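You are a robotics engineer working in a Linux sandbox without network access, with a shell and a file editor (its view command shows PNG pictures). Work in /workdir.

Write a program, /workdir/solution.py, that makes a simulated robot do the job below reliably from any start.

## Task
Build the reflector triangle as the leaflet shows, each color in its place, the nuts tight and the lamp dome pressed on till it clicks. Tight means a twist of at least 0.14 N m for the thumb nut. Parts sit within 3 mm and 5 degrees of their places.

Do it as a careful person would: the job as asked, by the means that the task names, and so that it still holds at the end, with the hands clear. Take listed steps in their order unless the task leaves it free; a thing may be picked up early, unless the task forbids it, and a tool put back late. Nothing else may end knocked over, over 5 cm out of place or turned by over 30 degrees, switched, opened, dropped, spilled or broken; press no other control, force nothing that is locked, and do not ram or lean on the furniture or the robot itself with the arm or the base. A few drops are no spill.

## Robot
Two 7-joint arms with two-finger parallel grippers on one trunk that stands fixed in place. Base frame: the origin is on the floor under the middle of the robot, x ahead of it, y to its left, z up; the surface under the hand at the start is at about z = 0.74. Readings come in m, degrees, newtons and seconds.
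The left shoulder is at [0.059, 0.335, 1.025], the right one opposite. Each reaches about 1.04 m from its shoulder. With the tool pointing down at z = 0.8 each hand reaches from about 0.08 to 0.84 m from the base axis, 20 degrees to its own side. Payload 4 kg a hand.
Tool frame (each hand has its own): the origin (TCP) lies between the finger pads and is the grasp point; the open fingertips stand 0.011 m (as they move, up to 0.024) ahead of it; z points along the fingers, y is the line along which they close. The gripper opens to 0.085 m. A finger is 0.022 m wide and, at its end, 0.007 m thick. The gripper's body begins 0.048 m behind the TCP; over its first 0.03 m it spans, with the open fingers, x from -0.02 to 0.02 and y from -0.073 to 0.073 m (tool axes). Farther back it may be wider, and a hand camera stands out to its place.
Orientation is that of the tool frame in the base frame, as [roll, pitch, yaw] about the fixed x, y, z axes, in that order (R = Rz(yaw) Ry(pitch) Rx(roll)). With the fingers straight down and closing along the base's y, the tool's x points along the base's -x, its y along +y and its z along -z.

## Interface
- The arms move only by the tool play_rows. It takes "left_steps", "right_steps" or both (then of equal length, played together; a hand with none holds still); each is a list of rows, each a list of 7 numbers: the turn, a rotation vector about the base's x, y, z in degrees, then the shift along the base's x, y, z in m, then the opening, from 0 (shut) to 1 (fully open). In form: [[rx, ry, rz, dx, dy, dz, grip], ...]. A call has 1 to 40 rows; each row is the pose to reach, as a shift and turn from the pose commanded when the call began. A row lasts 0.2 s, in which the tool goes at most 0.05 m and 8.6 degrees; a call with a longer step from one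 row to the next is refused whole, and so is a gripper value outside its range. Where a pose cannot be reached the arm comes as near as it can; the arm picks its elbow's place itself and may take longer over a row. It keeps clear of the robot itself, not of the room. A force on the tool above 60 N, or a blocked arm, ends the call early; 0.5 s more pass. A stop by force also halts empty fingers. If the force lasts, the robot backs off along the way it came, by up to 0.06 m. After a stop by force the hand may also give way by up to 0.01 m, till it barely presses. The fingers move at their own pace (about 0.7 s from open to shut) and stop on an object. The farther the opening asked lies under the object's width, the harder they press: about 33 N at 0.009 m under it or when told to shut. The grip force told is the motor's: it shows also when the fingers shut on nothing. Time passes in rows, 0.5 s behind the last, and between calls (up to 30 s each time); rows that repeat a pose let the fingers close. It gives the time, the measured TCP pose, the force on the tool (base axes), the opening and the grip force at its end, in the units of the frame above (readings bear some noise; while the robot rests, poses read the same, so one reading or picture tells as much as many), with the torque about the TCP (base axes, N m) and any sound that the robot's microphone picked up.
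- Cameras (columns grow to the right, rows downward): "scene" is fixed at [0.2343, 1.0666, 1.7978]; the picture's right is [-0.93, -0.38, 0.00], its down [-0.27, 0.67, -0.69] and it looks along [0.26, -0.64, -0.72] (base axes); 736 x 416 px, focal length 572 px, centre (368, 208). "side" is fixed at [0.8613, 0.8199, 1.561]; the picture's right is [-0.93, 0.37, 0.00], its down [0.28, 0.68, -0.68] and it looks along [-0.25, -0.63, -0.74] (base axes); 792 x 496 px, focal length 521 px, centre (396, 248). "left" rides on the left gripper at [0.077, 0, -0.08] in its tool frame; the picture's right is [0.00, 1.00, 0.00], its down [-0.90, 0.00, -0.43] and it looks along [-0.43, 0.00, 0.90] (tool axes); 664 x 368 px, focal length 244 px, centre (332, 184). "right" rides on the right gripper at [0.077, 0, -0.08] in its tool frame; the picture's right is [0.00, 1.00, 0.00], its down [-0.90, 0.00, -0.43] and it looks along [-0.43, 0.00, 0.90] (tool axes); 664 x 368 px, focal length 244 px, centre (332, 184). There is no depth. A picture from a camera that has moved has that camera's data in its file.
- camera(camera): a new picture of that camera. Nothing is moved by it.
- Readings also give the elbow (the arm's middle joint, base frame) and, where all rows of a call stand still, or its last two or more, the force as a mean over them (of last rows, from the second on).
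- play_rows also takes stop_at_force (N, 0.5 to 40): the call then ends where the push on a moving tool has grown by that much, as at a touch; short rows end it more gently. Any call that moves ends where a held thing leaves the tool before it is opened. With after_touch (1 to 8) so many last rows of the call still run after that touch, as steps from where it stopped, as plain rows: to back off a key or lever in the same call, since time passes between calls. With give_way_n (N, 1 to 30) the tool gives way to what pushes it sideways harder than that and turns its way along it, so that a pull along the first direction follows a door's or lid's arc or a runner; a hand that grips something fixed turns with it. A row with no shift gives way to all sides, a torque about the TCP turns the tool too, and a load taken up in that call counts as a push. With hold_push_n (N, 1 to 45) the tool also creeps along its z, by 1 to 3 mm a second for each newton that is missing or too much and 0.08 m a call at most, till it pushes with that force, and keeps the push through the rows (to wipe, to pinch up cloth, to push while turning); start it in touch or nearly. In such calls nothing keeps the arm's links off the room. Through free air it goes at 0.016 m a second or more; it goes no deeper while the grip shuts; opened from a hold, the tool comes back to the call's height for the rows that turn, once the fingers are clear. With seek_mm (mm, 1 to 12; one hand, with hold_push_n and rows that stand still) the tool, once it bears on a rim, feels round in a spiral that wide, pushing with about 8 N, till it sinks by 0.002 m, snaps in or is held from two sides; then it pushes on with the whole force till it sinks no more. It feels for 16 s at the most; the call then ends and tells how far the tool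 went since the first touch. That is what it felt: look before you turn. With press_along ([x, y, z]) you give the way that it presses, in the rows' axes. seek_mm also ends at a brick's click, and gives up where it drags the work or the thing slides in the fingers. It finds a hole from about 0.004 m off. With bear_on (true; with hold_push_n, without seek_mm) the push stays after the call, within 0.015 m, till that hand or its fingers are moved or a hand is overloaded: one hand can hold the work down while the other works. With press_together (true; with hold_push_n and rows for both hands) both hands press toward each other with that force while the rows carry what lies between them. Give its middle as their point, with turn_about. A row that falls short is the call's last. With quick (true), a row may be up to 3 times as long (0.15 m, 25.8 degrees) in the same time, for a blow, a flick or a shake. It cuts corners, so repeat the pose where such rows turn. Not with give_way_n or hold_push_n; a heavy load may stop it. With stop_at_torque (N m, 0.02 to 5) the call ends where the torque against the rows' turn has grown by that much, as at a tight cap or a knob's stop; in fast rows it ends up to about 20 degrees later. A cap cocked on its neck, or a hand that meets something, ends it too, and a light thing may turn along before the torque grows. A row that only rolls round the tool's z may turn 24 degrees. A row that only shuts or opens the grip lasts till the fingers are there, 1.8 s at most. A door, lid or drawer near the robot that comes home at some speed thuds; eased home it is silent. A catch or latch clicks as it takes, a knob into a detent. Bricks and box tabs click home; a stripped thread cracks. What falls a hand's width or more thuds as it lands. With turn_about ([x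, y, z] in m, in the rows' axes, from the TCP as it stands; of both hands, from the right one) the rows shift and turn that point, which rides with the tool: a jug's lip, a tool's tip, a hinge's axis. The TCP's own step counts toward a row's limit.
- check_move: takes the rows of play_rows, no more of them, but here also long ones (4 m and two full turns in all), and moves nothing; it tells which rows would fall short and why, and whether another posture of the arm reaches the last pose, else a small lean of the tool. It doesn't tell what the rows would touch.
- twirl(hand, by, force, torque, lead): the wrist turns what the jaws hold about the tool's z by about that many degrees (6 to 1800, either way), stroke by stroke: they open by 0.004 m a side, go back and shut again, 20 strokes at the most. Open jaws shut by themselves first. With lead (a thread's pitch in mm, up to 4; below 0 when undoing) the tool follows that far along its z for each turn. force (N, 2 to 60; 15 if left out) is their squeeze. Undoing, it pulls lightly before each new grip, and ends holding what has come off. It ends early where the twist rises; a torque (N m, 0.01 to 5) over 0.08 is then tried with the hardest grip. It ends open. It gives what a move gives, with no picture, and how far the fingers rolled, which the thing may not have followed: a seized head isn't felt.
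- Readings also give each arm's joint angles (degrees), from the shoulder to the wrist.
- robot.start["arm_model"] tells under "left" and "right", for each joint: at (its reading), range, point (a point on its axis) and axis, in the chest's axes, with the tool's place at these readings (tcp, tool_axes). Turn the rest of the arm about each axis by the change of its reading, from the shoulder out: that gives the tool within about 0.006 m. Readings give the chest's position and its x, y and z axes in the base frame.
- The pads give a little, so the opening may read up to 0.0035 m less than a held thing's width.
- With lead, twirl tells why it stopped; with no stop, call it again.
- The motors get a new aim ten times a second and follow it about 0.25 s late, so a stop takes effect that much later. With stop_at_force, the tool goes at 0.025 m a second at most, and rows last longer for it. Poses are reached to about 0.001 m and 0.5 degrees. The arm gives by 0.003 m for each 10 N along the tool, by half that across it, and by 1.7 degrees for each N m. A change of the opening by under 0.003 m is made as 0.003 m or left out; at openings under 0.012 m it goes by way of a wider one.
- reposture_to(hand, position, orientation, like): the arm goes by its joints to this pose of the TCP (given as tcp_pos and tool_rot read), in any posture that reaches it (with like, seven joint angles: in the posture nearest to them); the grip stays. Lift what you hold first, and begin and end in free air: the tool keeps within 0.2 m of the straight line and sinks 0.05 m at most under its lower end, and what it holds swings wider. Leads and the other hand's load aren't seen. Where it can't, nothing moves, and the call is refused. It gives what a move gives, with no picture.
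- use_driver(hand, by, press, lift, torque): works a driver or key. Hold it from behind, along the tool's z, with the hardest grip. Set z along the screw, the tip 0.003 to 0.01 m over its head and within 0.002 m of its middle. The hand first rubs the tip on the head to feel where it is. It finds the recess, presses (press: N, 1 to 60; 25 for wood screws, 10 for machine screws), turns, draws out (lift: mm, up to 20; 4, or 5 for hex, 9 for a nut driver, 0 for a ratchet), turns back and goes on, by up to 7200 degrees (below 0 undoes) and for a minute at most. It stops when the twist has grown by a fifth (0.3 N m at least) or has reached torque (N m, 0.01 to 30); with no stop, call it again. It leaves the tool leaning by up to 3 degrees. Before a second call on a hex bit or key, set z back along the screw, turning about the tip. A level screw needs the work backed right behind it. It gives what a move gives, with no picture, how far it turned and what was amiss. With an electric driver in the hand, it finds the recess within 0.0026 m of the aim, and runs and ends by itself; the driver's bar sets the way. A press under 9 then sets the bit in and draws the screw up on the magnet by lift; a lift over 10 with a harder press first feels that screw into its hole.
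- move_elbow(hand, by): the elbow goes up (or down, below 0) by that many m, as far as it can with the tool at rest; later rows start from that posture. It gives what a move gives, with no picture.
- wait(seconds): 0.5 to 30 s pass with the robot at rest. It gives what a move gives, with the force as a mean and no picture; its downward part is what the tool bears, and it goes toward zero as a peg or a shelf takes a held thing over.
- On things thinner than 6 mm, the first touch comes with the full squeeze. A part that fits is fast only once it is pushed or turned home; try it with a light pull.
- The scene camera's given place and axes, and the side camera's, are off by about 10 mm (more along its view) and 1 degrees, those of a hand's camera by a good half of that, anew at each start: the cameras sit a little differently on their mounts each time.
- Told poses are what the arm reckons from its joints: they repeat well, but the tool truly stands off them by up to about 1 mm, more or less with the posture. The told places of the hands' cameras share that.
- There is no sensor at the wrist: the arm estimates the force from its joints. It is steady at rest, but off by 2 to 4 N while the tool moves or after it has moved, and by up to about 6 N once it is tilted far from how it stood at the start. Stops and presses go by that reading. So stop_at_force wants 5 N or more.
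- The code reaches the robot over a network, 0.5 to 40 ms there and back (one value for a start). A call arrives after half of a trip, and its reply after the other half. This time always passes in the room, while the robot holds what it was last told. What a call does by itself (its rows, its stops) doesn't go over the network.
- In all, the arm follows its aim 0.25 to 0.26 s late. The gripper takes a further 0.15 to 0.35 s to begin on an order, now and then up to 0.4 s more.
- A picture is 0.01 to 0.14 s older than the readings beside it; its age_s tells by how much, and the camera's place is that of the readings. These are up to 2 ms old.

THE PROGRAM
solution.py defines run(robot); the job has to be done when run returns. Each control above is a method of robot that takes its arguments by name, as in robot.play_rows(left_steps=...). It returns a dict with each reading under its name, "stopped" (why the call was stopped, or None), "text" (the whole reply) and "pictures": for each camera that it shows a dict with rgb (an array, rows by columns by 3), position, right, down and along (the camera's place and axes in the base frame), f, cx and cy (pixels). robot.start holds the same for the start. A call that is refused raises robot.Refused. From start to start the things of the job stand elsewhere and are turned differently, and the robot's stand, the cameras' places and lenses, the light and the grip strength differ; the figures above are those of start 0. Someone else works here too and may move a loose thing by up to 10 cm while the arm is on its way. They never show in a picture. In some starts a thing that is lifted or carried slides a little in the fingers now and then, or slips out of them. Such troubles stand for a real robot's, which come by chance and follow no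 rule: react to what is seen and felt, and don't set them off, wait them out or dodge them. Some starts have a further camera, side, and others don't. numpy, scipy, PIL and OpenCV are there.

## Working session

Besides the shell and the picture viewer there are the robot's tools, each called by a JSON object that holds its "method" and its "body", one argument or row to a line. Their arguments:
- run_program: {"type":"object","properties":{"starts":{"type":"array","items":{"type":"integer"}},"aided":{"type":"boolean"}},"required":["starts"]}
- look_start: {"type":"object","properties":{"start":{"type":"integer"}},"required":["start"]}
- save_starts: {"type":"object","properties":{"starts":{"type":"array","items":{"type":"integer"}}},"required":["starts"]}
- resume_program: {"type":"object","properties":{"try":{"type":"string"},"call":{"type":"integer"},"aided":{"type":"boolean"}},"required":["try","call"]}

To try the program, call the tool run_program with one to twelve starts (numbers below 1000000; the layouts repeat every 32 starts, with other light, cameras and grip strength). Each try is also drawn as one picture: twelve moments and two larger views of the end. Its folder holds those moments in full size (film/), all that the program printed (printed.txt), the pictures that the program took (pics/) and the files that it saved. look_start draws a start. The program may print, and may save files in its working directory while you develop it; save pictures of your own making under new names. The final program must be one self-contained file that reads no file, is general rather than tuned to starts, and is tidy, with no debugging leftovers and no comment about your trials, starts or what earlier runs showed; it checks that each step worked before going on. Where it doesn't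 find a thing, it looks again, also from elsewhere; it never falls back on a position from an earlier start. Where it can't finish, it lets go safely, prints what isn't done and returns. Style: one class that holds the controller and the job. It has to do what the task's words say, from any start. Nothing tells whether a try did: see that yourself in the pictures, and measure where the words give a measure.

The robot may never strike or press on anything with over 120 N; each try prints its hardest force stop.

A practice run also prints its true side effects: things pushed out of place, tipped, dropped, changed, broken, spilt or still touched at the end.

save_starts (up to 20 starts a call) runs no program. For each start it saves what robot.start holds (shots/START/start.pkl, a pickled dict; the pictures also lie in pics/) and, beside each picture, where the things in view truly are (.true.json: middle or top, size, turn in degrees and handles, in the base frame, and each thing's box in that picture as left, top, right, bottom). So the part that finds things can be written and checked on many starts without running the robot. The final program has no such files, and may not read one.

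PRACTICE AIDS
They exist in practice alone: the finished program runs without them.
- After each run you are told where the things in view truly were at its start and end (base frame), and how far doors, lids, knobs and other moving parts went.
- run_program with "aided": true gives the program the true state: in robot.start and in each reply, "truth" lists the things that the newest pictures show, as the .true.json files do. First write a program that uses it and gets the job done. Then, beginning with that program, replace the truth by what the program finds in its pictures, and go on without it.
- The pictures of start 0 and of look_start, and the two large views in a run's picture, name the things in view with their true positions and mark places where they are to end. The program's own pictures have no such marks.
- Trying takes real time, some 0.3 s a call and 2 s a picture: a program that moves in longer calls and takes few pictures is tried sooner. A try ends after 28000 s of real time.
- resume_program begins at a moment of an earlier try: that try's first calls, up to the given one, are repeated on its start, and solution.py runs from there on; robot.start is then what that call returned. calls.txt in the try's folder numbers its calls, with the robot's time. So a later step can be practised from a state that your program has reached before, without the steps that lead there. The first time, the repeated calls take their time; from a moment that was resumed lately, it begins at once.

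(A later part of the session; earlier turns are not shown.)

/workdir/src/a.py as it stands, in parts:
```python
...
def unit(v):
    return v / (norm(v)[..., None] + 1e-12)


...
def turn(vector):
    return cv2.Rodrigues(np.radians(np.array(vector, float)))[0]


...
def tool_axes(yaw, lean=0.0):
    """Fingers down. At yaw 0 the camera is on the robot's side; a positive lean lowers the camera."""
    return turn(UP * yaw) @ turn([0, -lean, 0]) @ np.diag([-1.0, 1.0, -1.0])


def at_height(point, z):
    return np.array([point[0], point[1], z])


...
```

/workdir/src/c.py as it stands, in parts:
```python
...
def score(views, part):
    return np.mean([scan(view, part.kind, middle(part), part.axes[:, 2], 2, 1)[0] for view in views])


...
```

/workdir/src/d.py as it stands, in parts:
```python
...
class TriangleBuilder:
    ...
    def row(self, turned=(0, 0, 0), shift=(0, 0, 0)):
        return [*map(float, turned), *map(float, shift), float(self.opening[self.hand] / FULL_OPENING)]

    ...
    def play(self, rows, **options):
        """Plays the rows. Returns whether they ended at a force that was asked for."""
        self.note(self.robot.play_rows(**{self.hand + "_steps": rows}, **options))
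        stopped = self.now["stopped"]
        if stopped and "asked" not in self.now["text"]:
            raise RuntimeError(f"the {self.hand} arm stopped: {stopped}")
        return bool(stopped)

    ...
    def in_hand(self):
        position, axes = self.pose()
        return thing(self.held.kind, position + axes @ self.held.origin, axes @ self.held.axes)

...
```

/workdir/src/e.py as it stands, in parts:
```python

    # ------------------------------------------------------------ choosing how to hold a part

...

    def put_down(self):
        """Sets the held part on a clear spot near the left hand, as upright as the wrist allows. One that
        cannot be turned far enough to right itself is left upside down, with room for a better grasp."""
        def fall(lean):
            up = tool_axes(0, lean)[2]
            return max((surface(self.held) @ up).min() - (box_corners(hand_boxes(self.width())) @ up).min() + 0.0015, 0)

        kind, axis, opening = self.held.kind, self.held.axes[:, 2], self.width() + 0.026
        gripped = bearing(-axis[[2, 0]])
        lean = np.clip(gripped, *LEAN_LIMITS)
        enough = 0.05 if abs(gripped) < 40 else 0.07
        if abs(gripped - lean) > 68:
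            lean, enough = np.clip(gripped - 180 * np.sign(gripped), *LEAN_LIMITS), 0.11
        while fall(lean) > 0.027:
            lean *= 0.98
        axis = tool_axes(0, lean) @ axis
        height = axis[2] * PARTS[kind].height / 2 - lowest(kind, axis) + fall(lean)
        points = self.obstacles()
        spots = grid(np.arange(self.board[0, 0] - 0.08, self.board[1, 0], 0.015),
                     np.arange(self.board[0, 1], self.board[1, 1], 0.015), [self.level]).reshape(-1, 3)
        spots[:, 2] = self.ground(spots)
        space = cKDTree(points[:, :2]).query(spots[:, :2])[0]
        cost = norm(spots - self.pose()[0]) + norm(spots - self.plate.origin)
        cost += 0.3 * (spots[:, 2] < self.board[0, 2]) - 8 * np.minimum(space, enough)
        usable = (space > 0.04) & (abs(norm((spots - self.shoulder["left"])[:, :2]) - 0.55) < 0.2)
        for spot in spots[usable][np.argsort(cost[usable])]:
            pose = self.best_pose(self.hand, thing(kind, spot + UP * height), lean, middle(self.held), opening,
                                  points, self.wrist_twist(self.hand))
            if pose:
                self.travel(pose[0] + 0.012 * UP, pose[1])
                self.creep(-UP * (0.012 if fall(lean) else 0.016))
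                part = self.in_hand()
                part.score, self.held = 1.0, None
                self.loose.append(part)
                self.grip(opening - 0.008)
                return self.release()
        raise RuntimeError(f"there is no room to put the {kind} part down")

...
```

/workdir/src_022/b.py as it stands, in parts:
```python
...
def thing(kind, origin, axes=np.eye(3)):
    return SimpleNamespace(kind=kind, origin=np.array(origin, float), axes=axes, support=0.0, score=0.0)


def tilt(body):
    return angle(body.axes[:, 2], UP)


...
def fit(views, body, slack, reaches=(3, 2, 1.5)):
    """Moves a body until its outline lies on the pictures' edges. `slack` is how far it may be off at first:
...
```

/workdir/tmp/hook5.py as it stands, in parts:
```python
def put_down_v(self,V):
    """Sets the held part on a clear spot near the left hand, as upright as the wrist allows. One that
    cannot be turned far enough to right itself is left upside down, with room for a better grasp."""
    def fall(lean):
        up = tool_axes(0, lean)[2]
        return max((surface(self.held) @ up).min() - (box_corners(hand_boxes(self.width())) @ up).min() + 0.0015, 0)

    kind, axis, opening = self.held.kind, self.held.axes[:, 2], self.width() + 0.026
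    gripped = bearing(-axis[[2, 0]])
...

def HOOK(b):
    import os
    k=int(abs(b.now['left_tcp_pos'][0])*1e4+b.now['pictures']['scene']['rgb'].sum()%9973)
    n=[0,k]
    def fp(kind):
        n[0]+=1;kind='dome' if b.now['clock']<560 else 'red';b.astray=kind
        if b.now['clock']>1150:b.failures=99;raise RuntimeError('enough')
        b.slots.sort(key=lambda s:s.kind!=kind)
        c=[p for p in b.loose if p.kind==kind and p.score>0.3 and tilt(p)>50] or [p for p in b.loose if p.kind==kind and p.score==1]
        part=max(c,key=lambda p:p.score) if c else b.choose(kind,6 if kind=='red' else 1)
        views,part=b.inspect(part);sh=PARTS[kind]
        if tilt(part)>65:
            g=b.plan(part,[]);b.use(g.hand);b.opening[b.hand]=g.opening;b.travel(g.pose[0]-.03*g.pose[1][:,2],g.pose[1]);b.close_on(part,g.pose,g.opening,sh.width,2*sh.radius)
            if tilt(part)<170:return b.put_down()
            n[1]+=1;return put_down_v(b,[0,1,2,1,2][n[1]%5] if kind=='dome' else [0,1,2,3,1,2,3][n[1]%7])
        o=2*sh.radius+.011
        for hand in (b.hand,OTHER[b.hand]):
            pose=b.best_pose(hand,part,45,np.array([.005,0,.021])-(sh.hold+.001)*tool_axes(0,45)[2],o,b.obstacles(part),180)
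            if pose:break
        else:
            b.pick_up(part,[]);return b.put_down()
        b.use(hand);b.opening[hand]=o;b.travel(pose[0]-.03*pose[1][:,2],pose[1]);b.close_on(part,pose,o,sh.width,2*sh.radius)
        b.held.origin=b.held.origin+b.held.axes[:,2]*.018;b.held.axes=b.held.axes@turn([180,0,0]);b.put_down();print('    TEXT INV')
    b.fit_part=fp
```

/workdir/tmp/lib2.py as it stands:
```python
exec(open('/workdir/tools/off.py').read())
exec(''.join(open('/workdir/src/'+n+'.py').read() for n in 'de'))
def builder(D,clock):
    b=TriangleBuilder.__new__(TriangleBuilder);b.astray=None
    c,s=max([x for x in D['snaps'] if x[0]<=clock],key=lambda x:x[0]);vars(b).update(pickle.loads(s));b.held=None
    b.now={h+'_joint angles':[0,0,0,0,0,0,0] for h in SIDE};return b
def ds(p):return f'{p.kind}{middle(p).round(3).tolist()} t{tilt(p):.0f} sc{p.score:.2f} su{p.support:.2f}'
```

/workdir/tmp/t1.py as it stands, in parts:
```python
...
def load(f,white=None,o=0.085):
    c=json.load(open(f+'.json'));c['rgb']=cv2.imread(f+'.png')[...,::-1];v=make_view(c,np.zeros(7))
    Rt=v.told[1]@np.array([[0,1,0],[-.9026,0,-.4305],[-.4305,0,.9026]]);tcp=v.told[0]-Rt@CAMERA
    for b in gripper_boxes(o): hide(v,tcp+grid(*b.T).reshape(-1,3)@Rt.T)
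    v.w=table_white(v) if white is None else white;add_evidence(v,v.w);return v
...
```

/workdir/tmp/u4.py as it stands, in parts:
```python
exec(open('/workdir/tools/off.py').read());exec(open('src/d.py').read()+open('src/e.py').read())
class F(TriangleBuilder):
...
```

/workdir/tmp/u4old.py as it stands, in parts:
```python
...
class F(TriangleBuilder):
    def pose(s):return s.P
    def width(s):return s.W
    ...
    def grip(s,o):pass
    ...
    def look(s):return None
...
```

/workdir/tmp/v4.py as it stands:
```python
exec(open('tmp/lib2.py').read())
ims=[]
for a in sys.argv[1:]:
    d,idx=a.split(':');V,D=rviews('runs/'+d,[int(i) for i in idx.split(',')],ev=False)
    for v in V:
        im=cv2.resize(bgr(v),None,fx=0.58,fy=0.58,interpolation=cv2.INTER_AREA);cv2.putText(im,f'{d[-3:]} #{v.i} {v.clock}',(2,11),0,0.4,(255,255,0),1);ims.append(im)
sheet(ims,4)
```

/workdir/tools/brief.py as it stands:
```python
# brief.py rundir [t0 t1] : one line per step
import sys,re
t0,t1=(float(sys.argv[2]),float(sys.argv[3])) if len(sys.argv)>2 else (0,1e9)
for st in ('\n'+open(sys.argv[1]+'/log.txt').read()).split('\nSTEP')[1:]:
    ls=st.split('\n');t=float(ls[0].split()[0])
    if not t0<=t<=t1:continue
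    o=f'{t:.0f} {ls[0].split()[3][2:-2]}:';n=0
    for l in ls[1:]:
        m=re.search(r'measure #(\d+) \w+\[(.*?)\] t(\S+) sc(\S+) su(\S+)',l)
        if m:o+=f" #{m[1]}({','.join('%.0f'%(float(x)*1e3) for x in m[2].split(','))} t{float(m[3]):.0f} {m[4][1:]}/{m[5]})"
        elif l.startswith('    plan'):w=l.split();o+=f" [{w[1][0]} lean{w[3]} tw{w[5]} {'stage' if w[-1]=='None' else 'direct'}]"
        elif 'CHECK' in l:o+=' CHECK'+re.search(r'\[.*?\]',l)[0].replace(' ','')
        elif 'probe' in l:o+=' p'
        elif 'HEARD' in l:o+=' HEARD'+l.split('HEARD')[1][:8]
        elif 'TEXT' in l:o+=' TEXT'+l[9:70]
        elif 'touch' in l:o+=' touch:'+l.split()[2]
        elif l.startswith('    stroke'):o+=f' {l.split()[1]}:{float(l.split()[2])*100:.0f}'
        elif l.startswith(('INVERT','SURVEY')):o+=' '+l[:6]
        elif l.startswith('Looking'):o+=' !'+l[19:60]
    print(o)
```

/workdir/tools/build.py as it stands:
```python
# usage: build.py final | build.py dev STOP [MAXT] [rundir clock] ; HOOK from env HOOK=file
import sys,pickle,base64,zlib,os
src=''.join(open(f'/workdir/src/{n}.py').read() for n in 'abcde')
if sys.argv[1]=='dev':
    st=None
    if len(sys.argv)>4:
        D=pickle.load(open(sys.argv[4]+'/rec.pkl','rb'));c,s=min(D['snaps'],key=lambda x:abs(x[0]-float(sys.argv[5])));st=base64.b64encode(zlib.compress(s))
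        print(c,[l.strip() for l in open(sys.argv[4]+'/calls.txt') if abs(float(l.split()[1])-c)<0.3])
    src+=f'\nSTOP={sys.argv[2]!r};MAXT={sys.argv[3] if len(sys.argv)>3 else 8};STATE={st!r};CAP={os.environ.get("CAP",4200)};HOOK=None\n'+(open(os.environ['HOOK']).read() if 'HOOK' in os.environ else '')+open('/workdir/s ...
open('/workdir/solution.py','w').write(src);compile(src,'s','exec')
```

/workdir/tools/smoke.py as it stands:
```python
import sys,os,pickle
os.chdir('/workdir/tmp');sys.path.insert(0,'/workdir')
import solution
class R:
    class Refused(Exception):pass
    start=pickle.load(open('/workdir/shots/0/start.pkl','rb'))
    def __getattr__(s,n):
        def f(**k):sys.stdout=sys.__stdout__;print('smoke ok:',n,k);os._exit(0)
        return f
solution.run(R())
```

{"method": "run_program", "body": {
  "starts": [168,171,174,180,182],
  "aided": true
}}

```text
start 168: the program ran to its end; ended at 1185 s after 782 calls; force stops 0; side effects: none; picture: runs/026_start168/film.png
truly, at the start (base frame, m): back plate middle [0.606, 0.22, 0.764], turned -90.0 degrees; white round reflector middle [0.606, -0.026, 0.758], turned -44.0 degrees; red round reflector middle [0.502, 0.048, 0.758], turned -90.0 degrees; yellow round reflector middle [0.792, -0.095, 0.749], turned -66.0 degrees; red round reflector middle [0.53, -0.181, 0.758], turned 174.0 degrees; white round reflector middle [0.412, -0.12, 0.749], turned 111.0 degrees; red round reflector middle [0.787, -0.201, 0.749], turned -55.0 degrees; yellow round reflector middle [0.502, -0.019, 0.758], turned -90.0 degrees; red round reflector middle [0.572, 0.048, 0.758], turned -90.0 degrees; white round reflector middle [0.642, 0.048, 0.758], turned -90.0 degrees; red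 round reflector middle [0.502, -0.086, 0.758], turned -90.0 degrees; yellow round reflector middle [0.572, -0.086, 0.758], turned -90.0 degrees; red round reflector middle [0.654, -0.16, 0.758], turned -42.0 degrees; flasher unit middle [0.712, 0.355, 0.758], turned -90.0 degrees; orange face plate middle [0.501, 0.544, 0.762], turned 55.0 degrees; thumb nut middle [0.717, 0.01, 0.757], turned -90.0 degrees
truly, at the end (base frame, m): back plate middle [0.586, 0.179, 0.764], turned -90.0 degrees; white round reflector middle [0.606, -0.026, 0.758], turned -44.0 degrees; red round reflector middle [0.675, 0.328, 0.758], turned 75.0 degrees; yellow round reflector middle [0.792, -0.095, 0.749], turned -66.0 degrees; red round reflector middle [0.53, -0.181, 0.758], turned 174.0 degrees; white round reflector middle [0.412, -0.12, 0.749], turned 111.0 degrees; red round reflector middle [0.787, -0.201, 0.749], turned -55.0 degrees; yellow round reflector middle [0.502, -0.019, 0.758], turned -90.0 degrees; red round reflector middle [0.572, 0.048, 0.758], turned -90.0 degrees; white round reflector middle [0.632, 0.031, 0.758], turned -90.0 degrees; red round reflector middle [0.668, -0.059, 0.758], turned 153.0 degrees; yellow round reflector middle [0.572, -0.086, 0.758], turned -90.0 degrees; red round reflector middle [0.688, 0.036, 0.758], turned -170.0 degrees; flasher unit middle [0.712, 0.355, 0.758], turned -90.0 degrees; orange face plate middle [0.5, 0.542, 0.762], turned 60.0 degrees; thumb nut middle [0.717, 0.01, 0.757], turned -90.0 degrees
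filled 0 fast 0 clock 1184.8 real 1365 ['160s the fingers did not close on the dome part', '207s the dome part is not where it was seen', '252s the dome part is not where it was seen', '298s the dome part is not where it was seen', '356s the dome part is not where it was seen', '411s the fingers did not close on the dome part', '464s the dome part is not where it was seen', '514s the dome part is not where it was seen', '541s the fingers did not close on the dome part', '617s the red part is not where it was seen', '663s the red part is not where it was seen', '689s the fingers did not close on the red part', '744s the red part is not where it was seen', '816s the red part is not where it was seen', '862s the red part is not where it was seen', '917s the red part is not where it was seen', '973s the red part is not where it was seen', '1058s the red part is not where it was seen', '1169s enough']

start 171: the program ran to its end; ended at 1177 s after 743 calls; force stops 0; side effects: none; picture: runs/026_start171/film.png
truly, at the start (base frame, m): back plate middle [0.606, 0.17, 0.764], turned -90.0 degrees; white round reflector middle [0.572, -0.069, 0.758], turned -90.0 degrees; red round reflector middle [0.502, -0.002, 0.758], turned -90.0 degrees; yellow round reflector middle [0.766, -0.171, 0.758], turned -85.0 degrees; red round reflector middle [0.371, -0.164, 0.749], turned 144.0 degrees; white round reflector middle [0.552, -0.293, 0.749], turned -22.0 degrees; red round reflector middle [0.662, -0.111, 0.758], turned 93.0 degrees; yellow round reflector middle [0.502, -0.069, 0.758], turned -90.0 degrees; red round reflector middle [0.572, -0.002, 0.758], turned -90.0 degrees; white round reflector middle [0.633, 0.003, 0.758], turned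 -50.0 degrees; red round reflector middle [0.502, -0.136, 0.758], turned -90.0 degrees; yellow round reflector middle [0.572, -0.136, 0.758], turned -90.0 degrees; red round reflector middle [0.633, -0.187, 0.758], turned 139.0 degrees; flasher unit middle [0.712, 0.305, 0.758], turned -90.0 degrees; orange face plate middle [0.606, 0.44, 0.765], turned -90.0 degrees; thumb nut middle [0.712, -0.009, 0.757], turned 95.0 degrees
truly, at the end (base frame, m): back plate middle [0.606, 0.17, 0.764], turned -90.0 degrees; white round reflector middle [0.572, -0.069, 0.758], turned -90.0 degrees; red round reflector middle [0.723, 0.106, 0.758], turned 79.0 degrees; yellow round reflector middle [0.766, -0.171, 0.758], turned -85.0 degrees; red round reflector middle [0.371, -0.164, 0.749], turned 144.0 degrees; white round reflector middle [0.552, -0.293, 0.749], turned -22.0 degrees; red round reflector middle [0.658, -0.035, 0.758], turned -126.0 degrees; yellow round reflector middle [0.49, -0.079, 0.758], turned -89.0 degrees; red round reflector middle [0.545, 0.0, 0.758], turned -9.0 degrees; white round reflector middle [0.631, 0.012, 0.758], turned -50.0 degrees; red round reflector middle [0.502, -0.136, 0.758], turned -90.0 degrees; yellow round reflector middle [0.572, -0.136, 0.758], turned -90.0 degrees; red round reflector middle [0.633, -0.187, 0.758], turned 139.0 degrees; flasher unit middle [0.712, 0.322, 0.758], turned -90.0 degrees; orange face plate middle [0.606, 0.44, 0.765], turned -90.0 degrees; thumb nut middle [0.712, -0.009, 0.757], turned 95.0 degrees
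filled 0 fast 0 clock 1176.7 real 1408 ['216s the dome part is not where it was seen', '264s the dome part is not where it was seen', '320s the fingers did not close on the dome part', '380s the fingers did not close on the dome part', '463s the dome part is not where it was seen', '514s the dome part is not where it was seen', '655s the red part is not where it was seen', '705s the red part is not where it was seen', '755s the red part is not where it was seen', '836s the red part is not where it was seen', '884s the red part is not where it was seen', '1006s the fingers did not close on the red part', '1063s the red part is not where it was seen', '1147s the red part is not where it was seen', '1158s enough']

start 174: the program ran to its end; ended at 1165 s after 738 calls; force stops 0; side effects: none; picture: runs/026_start174/film.png
truly, at the start (base frame, m): back plate middle [0.606, 0.07, 0.764], turned -90.0 degrees; white round reflector middle [0.585, -0.183, 0.758], turned 17.0 degrees; red round reflector middle [0.502, -0.102, 0.758], turned -90.0 degrees; yellow round reflector middle [0.676, -0.362, 0.749], turned 89.0 degrees; red round reflector middle [0.559, -0.402, 0.749], turned 76.0 degrees; white round reflector middle [0.439, -0.341, 0.755], turned 39.0 degrees; red round reflector middle [0.658, -0.178, 0.758], turned 121.0 degrees; yellow round reflector middle [0.502, -0.169, 0.758], turned -90.0 degrees; red round reflector middle [0.572, -0.102, 0.758], turned -90.0 degrees; white round reflector middle [0.642, -0.102, 0.758], turned -90.0 degrees; red round reflector middle [0.502, -0.236, 0.758], turned -90.0 degrees; yellow round reflector middle [0.572, -0.236, 0.758], turned -90.0 degrees; red round reflector middle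 [0.68, -0.301, 0.758], turned 150.0 degrees; flasher unit middle [0.712, 0.205, 0.758], turned -90.0 degrees; orange face plate middle [0.606, 0.34, 0.765], turned -90.0 degrees; thumb nut middle [0.746, -0.144, 0.757], turned -7.0 degrees
truly, at the end (base frame, m): back plate middle [0.611, 0.076, 0.764], turned -87.0 degrees; white round reflector middle [0.585, -0.183, 0.758], turned 17.0 degrees; red round reflector middle [0.502, -0.102, 0.758], turned -90.0 degrees; yellow round reflector middle [0.676, -0.362, 0.749], turned 89.0 degrees; red round reflector middle [0.559, -0.402, 0.749], turned 76.0 degrees; white round reflector middle [0.439, -0.341, 0.755], turned 38.0 degrees; red round reflector middle [0.658, -0.178, 0.758], turned 121.0 degrees; yellow round reflector middle [0.502, -0.169, 0.758], turned -90.0 degrees; red round reflector middle [0.688, 0.449, 0.758], turned -29.0 degrees; white round reflector middle [0.642, -0.102, 0.758], turned -90.0 degrees; red round reflector middle [0.507, -0.253, 0.758], turned 60.0 degrees; yellow round reflector middle [0.572, -0.236, 0.758], turned -90.0 degrees; red round reflector middle [0.68, -0.301, 0.758], turned 150.0 degrees; flasher unit middle [0.712, 0.205, 0.758], turned -90.0 degrees; orange face plate middle [0.606, 0.34, 0.765], turned -90.0 degrees; thumb nut middle [0.746, -0.144, 0.757], turned -7.0 degrees
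filled 0 fast 0 clock 1165.2 real 1351 ['213s the dome part is not where it was seen', '258s the dome part is not where it was seen', '449s the dome part is not where it was seen', '496s the dome part is not where it was seen', '618s the red part is not where it was seen', '705s the red part is not where it was seen', '739s there is no room to put the red part down', '779s the red part is not where it was seen', '827s the red part is not where it was seen', '975s the red part is not where it was seen', '1081s the red part is not where it was seen', '1141s the red part is not where it was seen', '1150s enough']

start 180: the program ran to its end; ended at 1189 s after 789 calls; force stops 0; side effects: none; picture: runs/026_start180/film.png
truly, at the start (base frame, m): back plate middle [0.656, 0.17, 0.764], turned -90.0 degrees; white round reflector middle [0.657, -0.066, 0.758], turned 98.0 degrees; red round reflector middle [0.552, -0.002, 0.758], turned -90.0 degrees; yellow round reflector middle [0.692, -0.136, 0.758], turned -90.0 degrees; red round reflector middle [0.575, -0.208, 0.758], turned -114.0 degrees; white round reflector middle [0.603, -0.295, 0.749], turned -53.0 degrees; red round reflector middle [0.724, -0.235, 0.758], turned 32.0 degrees; yellow round reflector middle [0.552, -0.069, 0.758], turned -90.0 degrees; red round reflector middle [0.622, -0.002, 0.758], turned -90.0 degrees; white round reflector middle [0.692, -0.002, 0.758], turned -90.0 degrees; red round reflector middle [0.552, -0.136, 0.758], turned -90.0 degrees; yellow round reflector middle [0.636, -0.124, 0.758], turned 19.0 degrees; red round reflector middle [0.749, -0.165, 0.758], turned 18.0 degrees; flasher unit middle [0.762, 0.305, 0.758], turned -90.0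 degrees; orange face plate middle [0.656, 0.44, 0.765], turned -90.0 degrees; thumb nut middle [0.739, -0.051, 0.757], turned 9.0 degrees
truly, at the end (base frame, m): back plate middle [0.623, 0.136, 0.764], turned -89.0 degrees; white round reflector middle [0.657, -0.066, 0.758], turned 98.0 degrees; red round reflector middle [0.619, -0.007, 0.758], turned -90.0 degrees; yellow round reflector middle [0.692, -0.136, 0.758], turned -90.0 degrees; red round reflector middle [0.575, -0.208, 0.758], turned -114.0 degrees; white round reflector middle [0.603, -0.295, 0.749], turned -53.0 degrees; red round reflector middle [0.724, -0.235, 0.758], turned 32.0 degrees; yellow round reflector middle [0.552, -0.069, 0.758], turned -90.0 degrees; red round reflector middle [0.587, 0.119, 0.768], turned -15.0 degrees; white round reflector middle [0.692, -0.002, 0.758], turned -90.0 degrees; red round reflector middle [0.552, -0.136, 0.758], turned -90.0 degrees; yellow round reflector middle [0.637, -0.126, 0.758], turned 19.0 degrees; red round reflector middle [0.749, -0.165, 0.758], turned 18.0 degrees; flasher unit middle [0.762, 0.305, 0.758], turned -90.0 degrees; orange face plate middle [0.656, 0.44, 0.765], turned -90.0 degrees; thumb nut middle [0.737, -0.068, 0.76], turned -9.0 degrees
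filled 0 fast 0 clock 1189.2 real 1418 ['165s the dome part is not where it was seen', '225s the dome part is not where it was seen', '274s the dome part is not where it was seen', '315s the dome part is not where it was seen', '359s the dome part is not where it was seen', '406s the dome part is not where it was seen', '449s the dome part is not where it was seen', '499s the dome part is not where it was seen', '547s the dome part is not where it was seen', '606s the fingers did not close on the red part', '683s the red part is not where it was seen', '732s the red part is not where it was seen', '793s the red part is not where it was seen', '866s the red part is not where it was seen', '972s the red part is not where it was seen', '1046s the red part is not where it was seen', '1171s enough']

start 182: the program ran to its end; ended at 1178 s after 761 calls; force stops 0; side effects: none; picture: runs/026_start182/film.png
truly, at the start (base frame, m): back plate middle [0.606, 0.27, 0.764], turned -90.0 degrees; white round reflector middle [0.586, 0.025, 0.758], turned -49.0 degrees; red round reflector middle [0.502, 0.098, 0.758], turned -90.0 degrees; yellow round reflector middle [0.786, -0.131, 0.749], turned -107.0 degrees; red round reflector middle [0.568, -0.237, 0.749], turned -62.0 degrees; white round reflector middle [0.533, -0.139, 0.758], turned -13.0 degrees; red round reflector middle [0.693, -0.003, 0.758], turned -93.0 degrees; yellow round reflector middle [0.502, 0.031, 0.758], turned -90.0 degrees; red round reflector middle [0.572, 0.098, 0.758], turned -90.0 degrees; white round reflector middle [0.642, 0.098, 0.758], turned -90.0 degrees; red round reflector middle [0.502, -0.036, 0.758], turned -90.0 degrees; yellow round reflector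 middle [0.572, -0.036, 0.758], turned -90.0 degrees; red round reflector middle [0.681, -0.127, 0.758], turned -160.0 degrees; flasher unit middle [0.712, 0.405, 0.758], turned -90.0 degrees; orange face plate middle [0.606, 0.54, 0.765], turned -90.0 degrees; thumb nut middle [0.751, 0.06, 0.757], turned 7.0 degrees
truly, at the end (base frame, m): back plate middle [0.616, 0.324, 0.764], turned -77.0 degrees; white round reflector middle [0.575, 0.014, 0.758], turned -59.0 degrees; red round reflector middle [0.502, 0.098, 0.758], turned -90.0 degrees; yellow round reflector middle [0.786, -0.131, 0.749], turned -107.0 degrees; red round reflector middle [0.568, -0.237, 0.749], turned -62.0 degrees; white round reflector middle [0.533, -0.139, 0.758], turned -13.0 degrees; red round reflector middle [0.673, 0.003, 0.758], turned -136.0 degrees; yellow round reflector middle [0.502, 0.031, 0.758], turned -90.0 degrees; red round reflector middle [0.572, 0.098, 0.758], turned -90.0 degrees; white round reflector middle [0.605, 0.034, 0.758], turned -93.0 degrees; red round reflector middle [0.722, 0.254, 0.758], turned 117.0 degrees; yellow round reflector middle [0.572, -0.036, 0.758], turned -90.0 degrees; red round reflector middle [0.681, -0.127, 0.758], turned -160.0 degrees; flasher unit middle [0.713, 0.421, 0.758], turned -91.0 degrees; orange face plate middle [0.597, 0.558, 0.765], turned -81.0 degrees; thumb nut middle [0.751, 0.06, 0.757], turned 7.0 degrees
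filled 0 fast 0 clock 1178.2 real 1418 ['163s the left arm stopped: stopped in row 12 (left hand): the held thing left the tool; th', '213s the dome part is not where it was seen', '265s the dome part is not where it was seen', '311s the dome part is not where it was seen', '360s the dome part is not where it was seen', '404s the dome part is not where it was seen', '454s the dome part is not where it was seen', '502s the dome part is not where it was seen', '671s the red part is not where it was seen', '728s the red part is not where it was seen', '818s the red part is not where it was seen', '870s the red part is not where it was seen', '984s the red part is not where it was seen', '1034s the red part is not where it was seen', '1082s the red part is not where it was seen', '1161s enough']
```

```bash
cd /workdir; cat > tmp/v6.py <<'EOF'
import glob,re,collections,sys
R=collections.defaultdict(list)
for f in sorted(glob.glob(f'runs/{sys.argv[1]}_*/log.txt')):
    L=open(f).read().split('\n')
    for i,l in enumerate(L):
        m=re.match(r'\s+TEXT V(\d) t(\d+) seen (\d+)/([\d.]+) fall (-?\d+) w([\d.]+)',l)
        if not m:continue
        kind='dome' if float(m[6])>.045 else 'red';res='?'
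        for k in L[i+1:i+60]:
            if 'TEXT' in k and 'held thing' not in k:break
            q=re.match(r'\s+measure #\d+ (\w+)\[.*\] t([\d.]+) sc([-\d.]+) su([\d.]+)',k)
            if q and q[1]==kind and float(q[3])+float(q[4])>.92:res=q[2][:-2];break
        R[kind,m[1]].append(f'{m[2]}/{m[3]}({m[4][1:]}) f{m[5]} w{float(m[6])*1e3:.0f}>{res}')
for k in sorted(R):print(k,' | '.join(R[k]))
EOF
python3 tmp/v6.py 026
```

```text
('dome', '0') 55/37(.46) f12 w48>? | 56/52(.88) f14 w49>0 | 55/54(.66) f12 w48>? | 55/54(.89) f14 w48>8 | 55/54(.94) f13 w49>180 | 55/54(.89) f27 w49>0
('dome', '1') 45/44(.97) f38 w48>180 | 45/44(.57) f37 w49>180 | 45/45(.94) f36 w49>43 | 45/47(.71) f37 w49>0 | 45/48(.83) f38 w49>0 | 45/43(.91) f38 w48>180 | 45/36(.70) f37 w48>180 | 45/44(.91) f38 w49>? | 45/44(.86) f46 w49>180 | 45/44(.86) f37 w49>0
('dome', '2') 55/58(.91) f12 w49>0 | 55/59(.62) f14 w50>0 | 55/56(.59) f13 w49>0 | 55/51(.41) f14 w48>0 | 55/56(.74) f12 w48>180 | 57/57(.56) f29 w48>180 | 55/54(.91) f12 w48>180 | 55/54(.91) f13 w49>180 | 56/54(.88) f28 w48>180 | 55/54(.91) f12 w49>?
('red', '0') 55/56(.82) f24 w36>0 | 55/54(.59) f26 w36>180 | 55/60(.00) f20 w36>113 | 55/56(.67) f23 w36>168 | 55/54(.92) f24 w36>0 | 55/56(.82) f21 w36>0
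('red', '1') 45/48(.84) f45 w36>180 | 45/45(.90) f48 w36>0 | 46/41(.80) f57 w36>0 | 45/54(.93) f55 w36>133 | 45/42(.88) f47 w36>? | 45/41(.69) f48 w36>180 | 52/51(.67) f42 w36>113 | 90/90(.86) f40 w36>? | 45/49(.92) f44 w36>180 | 46/46(.67) f47 w36>0
('red', '2') 55/38(.59) f23 w36>180 | 55/58(.97) f24 w36>13 | 55/52(.93) f23 w36>0 | 55/56(.67) f23 w36>0 | 55/53(.42) f23 w35>180 | 56/52(.95) f23 w36>0 | 62/61(.98) f23 w36>180 | 55/56(.75) f20 w36>44
('red', '3') 97/96(.88) f-1 w36>180 | 97/97(.69) f1 w36>141 | 97/93(.74) f0 w36>136 | 97/94(.79) f2 w36>180 | 97/98(.54) f-1 w36>180 | 97/98(.55) f0 w36>180 | 97/101(.47) f-0 w36>180 | 97/95(.48) f-0 w36>138
```

```bash
cd /workdir; for s in 168 180 182 171; do echo -n "$s: "; grep -h "TEXT V\|TEXT INV\|track_plate" runs/026_start$s/log.txt | python3 -c "
import sys,re
last=None
for l in sys.stdin:
    if 'TEXT' in l:print(l.split()[1],end=' ')
    else:
        m=re.search(r'back\[([\d.]+), ([\d.]+).*su([\d.]+)',l)
        if float(m[3])<.7:continue
        p=float(m[1]),float(m[2])
        if last and abs(p[0]-last[0])+abs(p[1]-last[1])>.005:print('MOVED',end=' ')
        last=p
print()"; done
```

```text
168: INV INV INV INV V1 V2 MOVED V1 V2 V0 INV V1 V2 V3 V0 INV V1 INV INV V2 INV 
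180: INV V2 V0 INV V1 V2 V1 V2 V0 V1 INV V0 V1 V2 V3 V1 INV V2 MOVED INV V3 V0 INV V1 
182: INV INV V0 INV INV V1 V2 V1 INV V2 INV V3 V1 V2 MOVED V3 V0 INV V1 MOVED INV V2 INV 
171: INV INV V0 INV V1 INV V2 INV INV V1 INV INV V0 V1 INV INV V2 INV V3 V1 
```

```bash
cd /workdir; python3 - <<'EOF'
s=open('src/e.py').read();i=s.index('    def put_down');j=s.index('    # ------',i)
import textwrap
pd=textwrap.dedent(s[i:j]).replace('def put_down(self):','def put_down_v(self,V):')
pd=pd.replace("    axis = tool_axes(0, lean) @ axis\n","    lean=-62\n    axis = tool_axes(0, lean) @ axis\n")
pd=pd.replace("""            part = self.in_hand()
""","""            part = self.in_hand();z0=self.pose()[0][2];f0=self.now[self.hand+'_ft_force'];w0=self.width()
            if V==5:self.grip(self.width()-0.002)
            back=-unit(at_height(self.pose()[1][:,2],0))
            self.play([self.row(shift=back*0.002*max(i-2,0)) for i in range(13)],hold_push_n=16,press_along=[0,0,-1])
            f1=self.now[self.hand+'_ft_force'];v=self.look();P,A=self.pose();p=self.in_hand();c=p.origin+p.axes[:,2]*(0.007 if kind=='dome' else 0.002)
            f=max((fit([v],thing(kind,c+turn(A[:,1]*a)@(p.origin-c),turn(A[:,1]*a)@p.axes),(3,3,3,8,8,8),(5,3,2,1.5)) for a in(0,15,30,45,60)),key=lambda f:f.support+score([v],f))
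            print(f'    TEXT V{V} t{tilt(part):.0f} seen {tilt(f):.0f}/{f.support:.2f} fall {1e3*(z0-P[2]):.0f} w{self.width()}',w0,f0,f1,self.now[self.hand+'_grip_force'])
""")
h=open('tmp/hook5.py').read();h=h[h.index('\ndef HOOK'):]
h=h.replace("[0,1,2,1,2][n[1]%5] if kind=='dome' else [0,1,2,3,1,2,3][n[1]%7]","4+n[1]%2").replace('<560','<500').replace('>1150','>950')
open('tmp/hook6.py','w').write(pd+h)
EOF
HOOK=tmp/hook6.py CAP=2400 python3 tools/build.py dev none 40 && python3 -u tools/smoke.py 2>&1 | tail -1 | cut -c1-60
```

```text
smoke ok: reposture_to {'hand': 'left', 'position': [0.47866
```

{"method": "run_program", "body": {
  "starts": [171,174,180],
  "aided": true
}}

```text
start 171: the program ran to its end; ended at 987 s after 600 calls; force stops 0; side effects: none; picture: runs/027_start171/film.png
truly, at the start (base frame, m): back plate middle [0.606, 0.17, 0.764], turned -90.0 degrees; white round reflector middle [0.572, -0.069, 0.758], turned -90.0 degrees; red round reflector middle [0.502, -0.002, 0.758], turned -90.0 degrees; yellow round reflector middle [0.766, -0.171, 0.758], turned -85.0 degrees; red round reflector middle [0.371, -0.164, 0.749], turned 144.0 degrees; white round reflector middle [0.552, -0.293, 0.749], turned -22.0 degrees; red round reflector middle [0.662, -0.111, 0.758], turned 93.0 degrees; yellow round reflector middle [0.502, -0.069, 0.758], turned -90.0 degrees; red round reflector middle [0.572, -0.002, 0.758], turned -90.0 degrees; white round reflector middle [0.633, 0.003, 0.758], turned -50.0 degrees; red round reflector middle [0.502, -0.136, 0.758], turned -90.0 degrees; yellow round reflector middle [0.572, -0.136, 0.758], turned -90.0 degrees; red round reflector middle [0.633, -0.187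, 0.758], turned 139.0 degrees; flasher unit middle [0.712, 0.305, 0.758], turned -90.0 degrees; orange face plate middle [0.606, 0.44, 0.765], turned -90.0 degrees; thumb nut middle [0.712, -0.009, 0.757], turned 95.0 degrees
truly, at the end (base frame, m): back plate middle [0.581, 0.157, 0.764], turned -88.0 degrees; white round reflector middle [0.553, -0.077, 0.758], turned -89.0 degrees; red round reflector middle [0.502, -0.002, 0.758], turned -90.0 degrees; yellow round reflector middle [0.766, -0.171, 0.758], turned -85.0 degrees; red round reflector middle [0.371, -0.164, 0.749], turned 144.0 degrees; white round reflector middle [0.552, -0.293, 0.749], turned -22.0 degrees; red round reflector middle [0.656, -0.048, 0.758], turned 54.0 degrees; yellow round reflector middle [0.502, -0.069, 0.758], turned -90.0 degrees; red round reflector middle [0.552, -0.019, 0.758], turned -91.0 degrees; white round reflector middle [0.633, 0.003, 0.758], turned -50.0 degrees; red round reflector middle [0.483, -0.142, 0.758], turned -90.0 degrees; yellow round reflector middle [0.572, -0.136, 0.758], turned -90.0 degrees; red round reflector middle [0.737, 0.092, 0.758], turned 5.0 degrees; flasher unit middle [0.712, 0.305, 0.758], turned -90.0 degrees; orange face plate middle [0.606, 0.44, 0.765], turned -90.0 degrees; thumb nut middle [0.712, -0.009, 0.757], turned 95.0 degrees
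filled 0 fast 0 clock 986.6 real 1319 ['176s the dome part is not where it was seen', '342s the fingers did not close on the dome part', '505s the fingers did not close on the dome part', '564s the red part is not where it was seen', '780s the red part is not where it was seen', '868s the red part is not where it was seen', '957s the red part is not where it was seen', '969s enough']

start 174: the program ran to its end; ended at 974 s after 611 calls; force stops 0; side effects: none; picture: runs/027_start174/film.png
truly, at the start (base frame, m): back plate middle [0.606, 0.07, 0.764], turned -90.0 degrees; white round reflector middle [0.585, -0.183, 0.758], turned 17.0 degrees; red round reflector middle [0.502, -0.102, 0.758], turned -90.0 degrees; yellow round reflector middle [0.676, -0.362, 0.749], turned 89.0 degrees; red round reflector middle [0.559, -0.402, 0.749], turned 76.0 degrees; white round reflector middle [0.439, -0.341, 0.755], turned 39.0 degrees; red round reflector middle [0.658, -0.178, 0.758], turned 121.0 degrees; yellow round reflector middle [0.502, -0.169, 0.758], turned -90.0 degrees; red round reflector middle [0.572, -0.102, 0.758], turned -90.0 degrees; white round reflector middle [0.642, -0.102, 0.758], turned -90.0 degrees; red round reflector middle [0.502, -0.236, 0.758], turned -90.0 degrees; yellow round reflector middle [0.572, -0.236, 0.758], turned -90.0 degrees; red round reflector middle [0.68, -0.301, 0.758], turned 150.0 degrees; flasher unit middle [0.712, 0.205, 0.758], turned -90.0 degrees; orange face plate middle [0.606, 0.34, 0.765], turned -90.0 degrees; thumb nut middle [0.746, -0.144, 0.757], turned -7.0 degrees
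truly, at the end (base frame, m): back plate middle [0.526, -0.005, 0.764], turned -98.0 degrees; white round reflector middle [0.585, -0.183, 0.758], turned 17.0 degrees; red round reflector middle [0.673, 0.126, 0.758], turned 105.0 degrees; yellow round reflector middle [0.676, -0.362, 0.749], turned 89.0 degrees; red round reflector middle [0.559, -0.402, 0.749], turned 76.0 degrees; white round reflector middle [0.438, -0.341, 0.755], turned 38.0 degrees; red round reflector middle [0.658, -0.178, 0.758], turned 121.0 degrees; yellow round reflector middle [0.502, -0.169, 0.758], turned -90.0 degrees; red round reflector middle [0.572, -0.102, 0.758], turned -90.0 degrees; white round reflector middle [0.642, -0.102, 0.758], turned -90.0 degrees; red round reflector middle [0.502, -0.236, 0.758], turned -90.0 degrees; yellow round reflector middle [0.572, -0.236, 0.758], turned -90.0 degrees; red round reflector middle [0.68, -0.301, 0.758], turned 150.0 degrees; flasher unit middle [0.714, 0.206, 0.758], turned -90.0 degrees; orange face plate middle [0.6, 0.365, 0.765], turned -90.0 degrees; thumb nut middle [0.746, -0.144, 0.757], turned -7.0 degrees
filled 0 fast 0 clock 974.0 real 1348 ['248s the dome part is not where it was seen', '421s the dome part is not where it was seen', '552s the red part is not where it was seen', '711s the fingers did not close on the red part', '809s the red part is not where it was seen', '956s enough']

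start 180: the program ran to its end; ended at 982 s after 679 calls; force stops 0; side effects: none; picture: runs/027_start180/film.png
truly, at the start (base frame, m): back plate middle [0.656, 0.17, 0.764], turned -90.0 degrees; white round reflector middle [0.657, -0.066, 0.758], turned 98.0 degrees; red round reflector middle [0.552, -0.002, 0.758], turned -90.0 degrees; yellow round reflector middle [0.692, -0.136, 0.758], turned -90.0 degrees; red round reflector middle [0.575, -0.208, 0.758], turned -114.0 degrees; white round reflector middle [0.603, -0.295, 0.749], turned -53.0 degrees; red round reflector middle [0.724, -0.235, 0.758], turned 32.0 degrees; yellow round reflector middle [0.552, -0.069, 0.758], turned -90.0 degrees; red round reflector middle [0.622, -0.002, 0.758], turned -90.0 degrees; white round reflector middle [0.692, -0.002, 0.758], turned -90.0 degrees; red round reflector middle [0.552, -0.136, 0.758], turned -90.0 degrees; yellow round reflector middle [0.636, -0.124, 0.758], turned 19.0 degrees; red round reflector middle [0.749, -0.165, 0.758], turned 18.0 degrees; flasher unit middle [0.762, 0.305, 0.758], turned -90.0 degrees; orange face plate middle [0.656, 0.44, 0.765], turned -90.0 degrees; thumb nut middle [0.739, -0.051, 0.757], turned 9.0 degrees
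truly, at the end (base frame, m): back plate middle [0.594, 0.135, 0.764], turned -91.0 degrees; white round reflector middle [0.657, -0.066, 0.758], turned 98.0 degrees; red round reflector middle [0.552, -0.002, 0.758], turned -90.0 degrees; yellow round reflector middle [0.692, -0.136, 0.758], turned -90.0 degrees; red round reflector middle [0.595, 0.185, 0.763], turned 51.0 degrees; white round reflector middle [0.603, -0.295, 0.749], turned -53.0 degrees; red round reflector middle [0.724, -0.235, 0.758], turned 32.0 degrees; yellow round reflector middle [0.552, -0.069, 0.758], turned -90.0 degrees; red round reflector middle [0.622, -0.002, 0.758], turned -90.0 degrees; white round reflector middle [0.692, -0.002, 0.758], turned -90.0 degrees; red round reflector middle [0.552, -0.136, 0.758], turned -90.0 degrees; yellow round reflector middle [0.636, -0.124, 0.758], turned 19.0 degrees; red round reflector middle [0.749, -0.165, 0.758], turned 18.0 degrees; flasher unit middle [0.762, 0.305, 0.758], turned -90.0 degrees; orange face plate middle [0.656, 0.44, 0.765], turned -90.0 degrees; thumb nut middle [0.738, -0.052, 0.757], turned 9.0 degrees
filled 0 fast 0 clock 982.0 real 1321 ['160s the dome part is not where it was seen', '549s the red part is not where it was seen', '819s the red part is not where it was seen', '956s enough']
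```

```bash
cd /workdir; python3 tmp/v6.py 027; grep -h "TEXT V" runs/027_start174/log.txt | cut -c9-120; python3 - <<'EOF'
import pickle
D=pickle.load(open('/workdir/runs/027_start174/rec.pkl','rb'))
print([(i,r['pose'][0].round(3).tolist()) for i,r in enumerate(D['rec']) if 'put_down_v' in r['tag']])
EOF
grep -h "touch in put_down_v" runs/027_start174/log.txt | cut -c24-80
```

```text
('dome', '4') 73/32(.85) f6 w48>0 | 73/38(.97) f10 w49>0 | 73/47(.43) f1 w49>180 | 73/45(.65) f8 w48>180 | 73/53(.61) f6 w49>0 | 73/39(.80) f8 w49>0
('dome', '5') 73/33(.77) f13 w49>0 | 73/9(.72) f15 w48>0 | 73/31(.80) f15 w49>0 | 73/37(.53) f9 w48>169
('red', '4') 73/52(.77) f3 w36>0 | 73/56(.79) f3 w36>0 | 73/60(.72) f2 w35>0 | 73/69(.61) f8 w36>0 | 73/68(.77) f1 w36>113
('red', '5') 72/73(.64) f3 w34>180 | 73/11(.46) f6 w35>0 | 73/12(.51) f7 w34>0 | 73/77(.58) f-0 w36>158 | 73/27(.53) f3 w34>0 | 73/75(.42) f1 w34>115 | 73/56(.78) f3 w36>0
 V4 t73 seen 47/0.43 fall 1 w0.0487 0.0487 [-0.5, 3.5, 5.1] [5.1, 5.8, 15.5] 39.2
 V5 t73 seen 31/0.80 fall 15 w0.0487 0.0493 [-0.2, 0.7, 1.4] [0.2, -0.2, 16.5] 19.3
 V4 t73 seen 45/0.65 fall 8 w0.0484 0.0484 [-0.8, 1.1, 3.3] [0.2, 2.5, 8.4] 38.8
 V5 t73 seen 37/0.53 fall 9 w0.0484 0.0484 [-1.5, 1.1, 2.0] [0.5, 3.1, 12.3] 19.2
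 V4 t73 seen 53/0.61 fall 6 w0.0487 0.0493 [-1.3, 0.4, 0.9] [-3.5, -3.3, 15.2] 39.3
 V5 t73 seen 77/0.58 fall -0 w0.0357 0.0357 [0.7, 1.7, 6.5] [6.0, 5.9, 17.3] 17.6
 V4 t73 seen 60/0.72 fall 2 w0.0348 0.0348 [-0.1, 1.0, 5.2] [6.9, 10.7, 15.2] 39.4
 V5 t73 seen 27/0.53 fall 3 w0.0339 0.0357 [-1.2, 2.1, 3.4] [5.7, 9.9, 16.9] 0.1
[(33, [0.549, 0.043, 0.784]), (36, [0.548, 0.039, 0.774]), (48, [0.528, 0.016, 0.78]), (51, [0.53, 0.018, 0.778]), (60, [0.616, 0.223, 0.775]), (79, [0.535, 0.013, 0.776]), (93, [0.652, 0.068, 0.769]), (106, [0.654, 0.071, 0.769])]
 [0.5619 0.0538 0.789 ] [-0.2, 0.7, 1.4]
 [0.5441 0.0257 0.7884] [-0.8, 1.1, 3.3]
 [0.5457 0.0267 0.7869] [-1.5, 1.1, 2.0]
 [0.6184 0.2058 0.7812] [-1.3, 0.4, 0.9]
```

```bash
cd /workdir && grep -h "^CAL\|track_plate" runs/027_start174/log.txt | cut -c1-150 | sed 's/\[-\?[0-9][^]]*\] back/back/' | head -5; python3 tools/brief.py runs/027_start174 100 260 | cut -c1-150;  python3 tmp/v4.py 027_start174:25,27,29,31,32,33,34,36
```

```text
CAL right [ 0.4643 -0.081  -0.0921 -0.001   0.0034 -0.0026  0.0013] back[0.5766, 0.07, 0.7532] t0.0 sc0.00 su0.00
CAL left back[0.5768, 0.0692, 0.7538] t0.0 sc0.00 su0.00
    fit[track_plate] #40 back[0.5734, 0.0675, 0.7539] t0.0 sc0.00 su0.05 moved [-3.4, -1.7, 0.1] yaw -0.46
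    fit[track_plate] #41 back[0.5595, 0.0423, 0.7527] t0.0 sc0.00 su0.98 moved [1.5, -1.7, -1.1] yaw 1.43
    fit[track_plate] #41 back[0.5595, 0.0423, 0.7525] t0.0 sc0.00 su0.98 moved [0.0, 0.0, -0.2] yaw 1.42
112 white: #25(717,-56,749 t0 .85/0.94) #27(717,-56,749 t0 .89/0.90) [l lean10 tw161 stage] #28(717,-56,749 t0 .82/0.86)
153 dome: #30(682,-25,749 t0 .93/0.92) TEXTINV
181 dome: #32(552,53,774 t180 .55/0.65) [l lean135 tw278 stage] TEXTV4 t73 seen 47/0.43 fall 1 w0.0487 0.0487 [-0.5, 3.5, 5.1] [5
210 dome: #35(590,78,785 t180 .57/0.66) [l lean135 tw305 stage] touch:put_down_v TEXTV5 t73 seen 31/0.80 fall 15 w0.0487 0.0493 [-0.2, 0.7, 1.4] [
241 dome: #38(562,47,782 t62 0.03/0.49) !dome part is not where it was seen.
```

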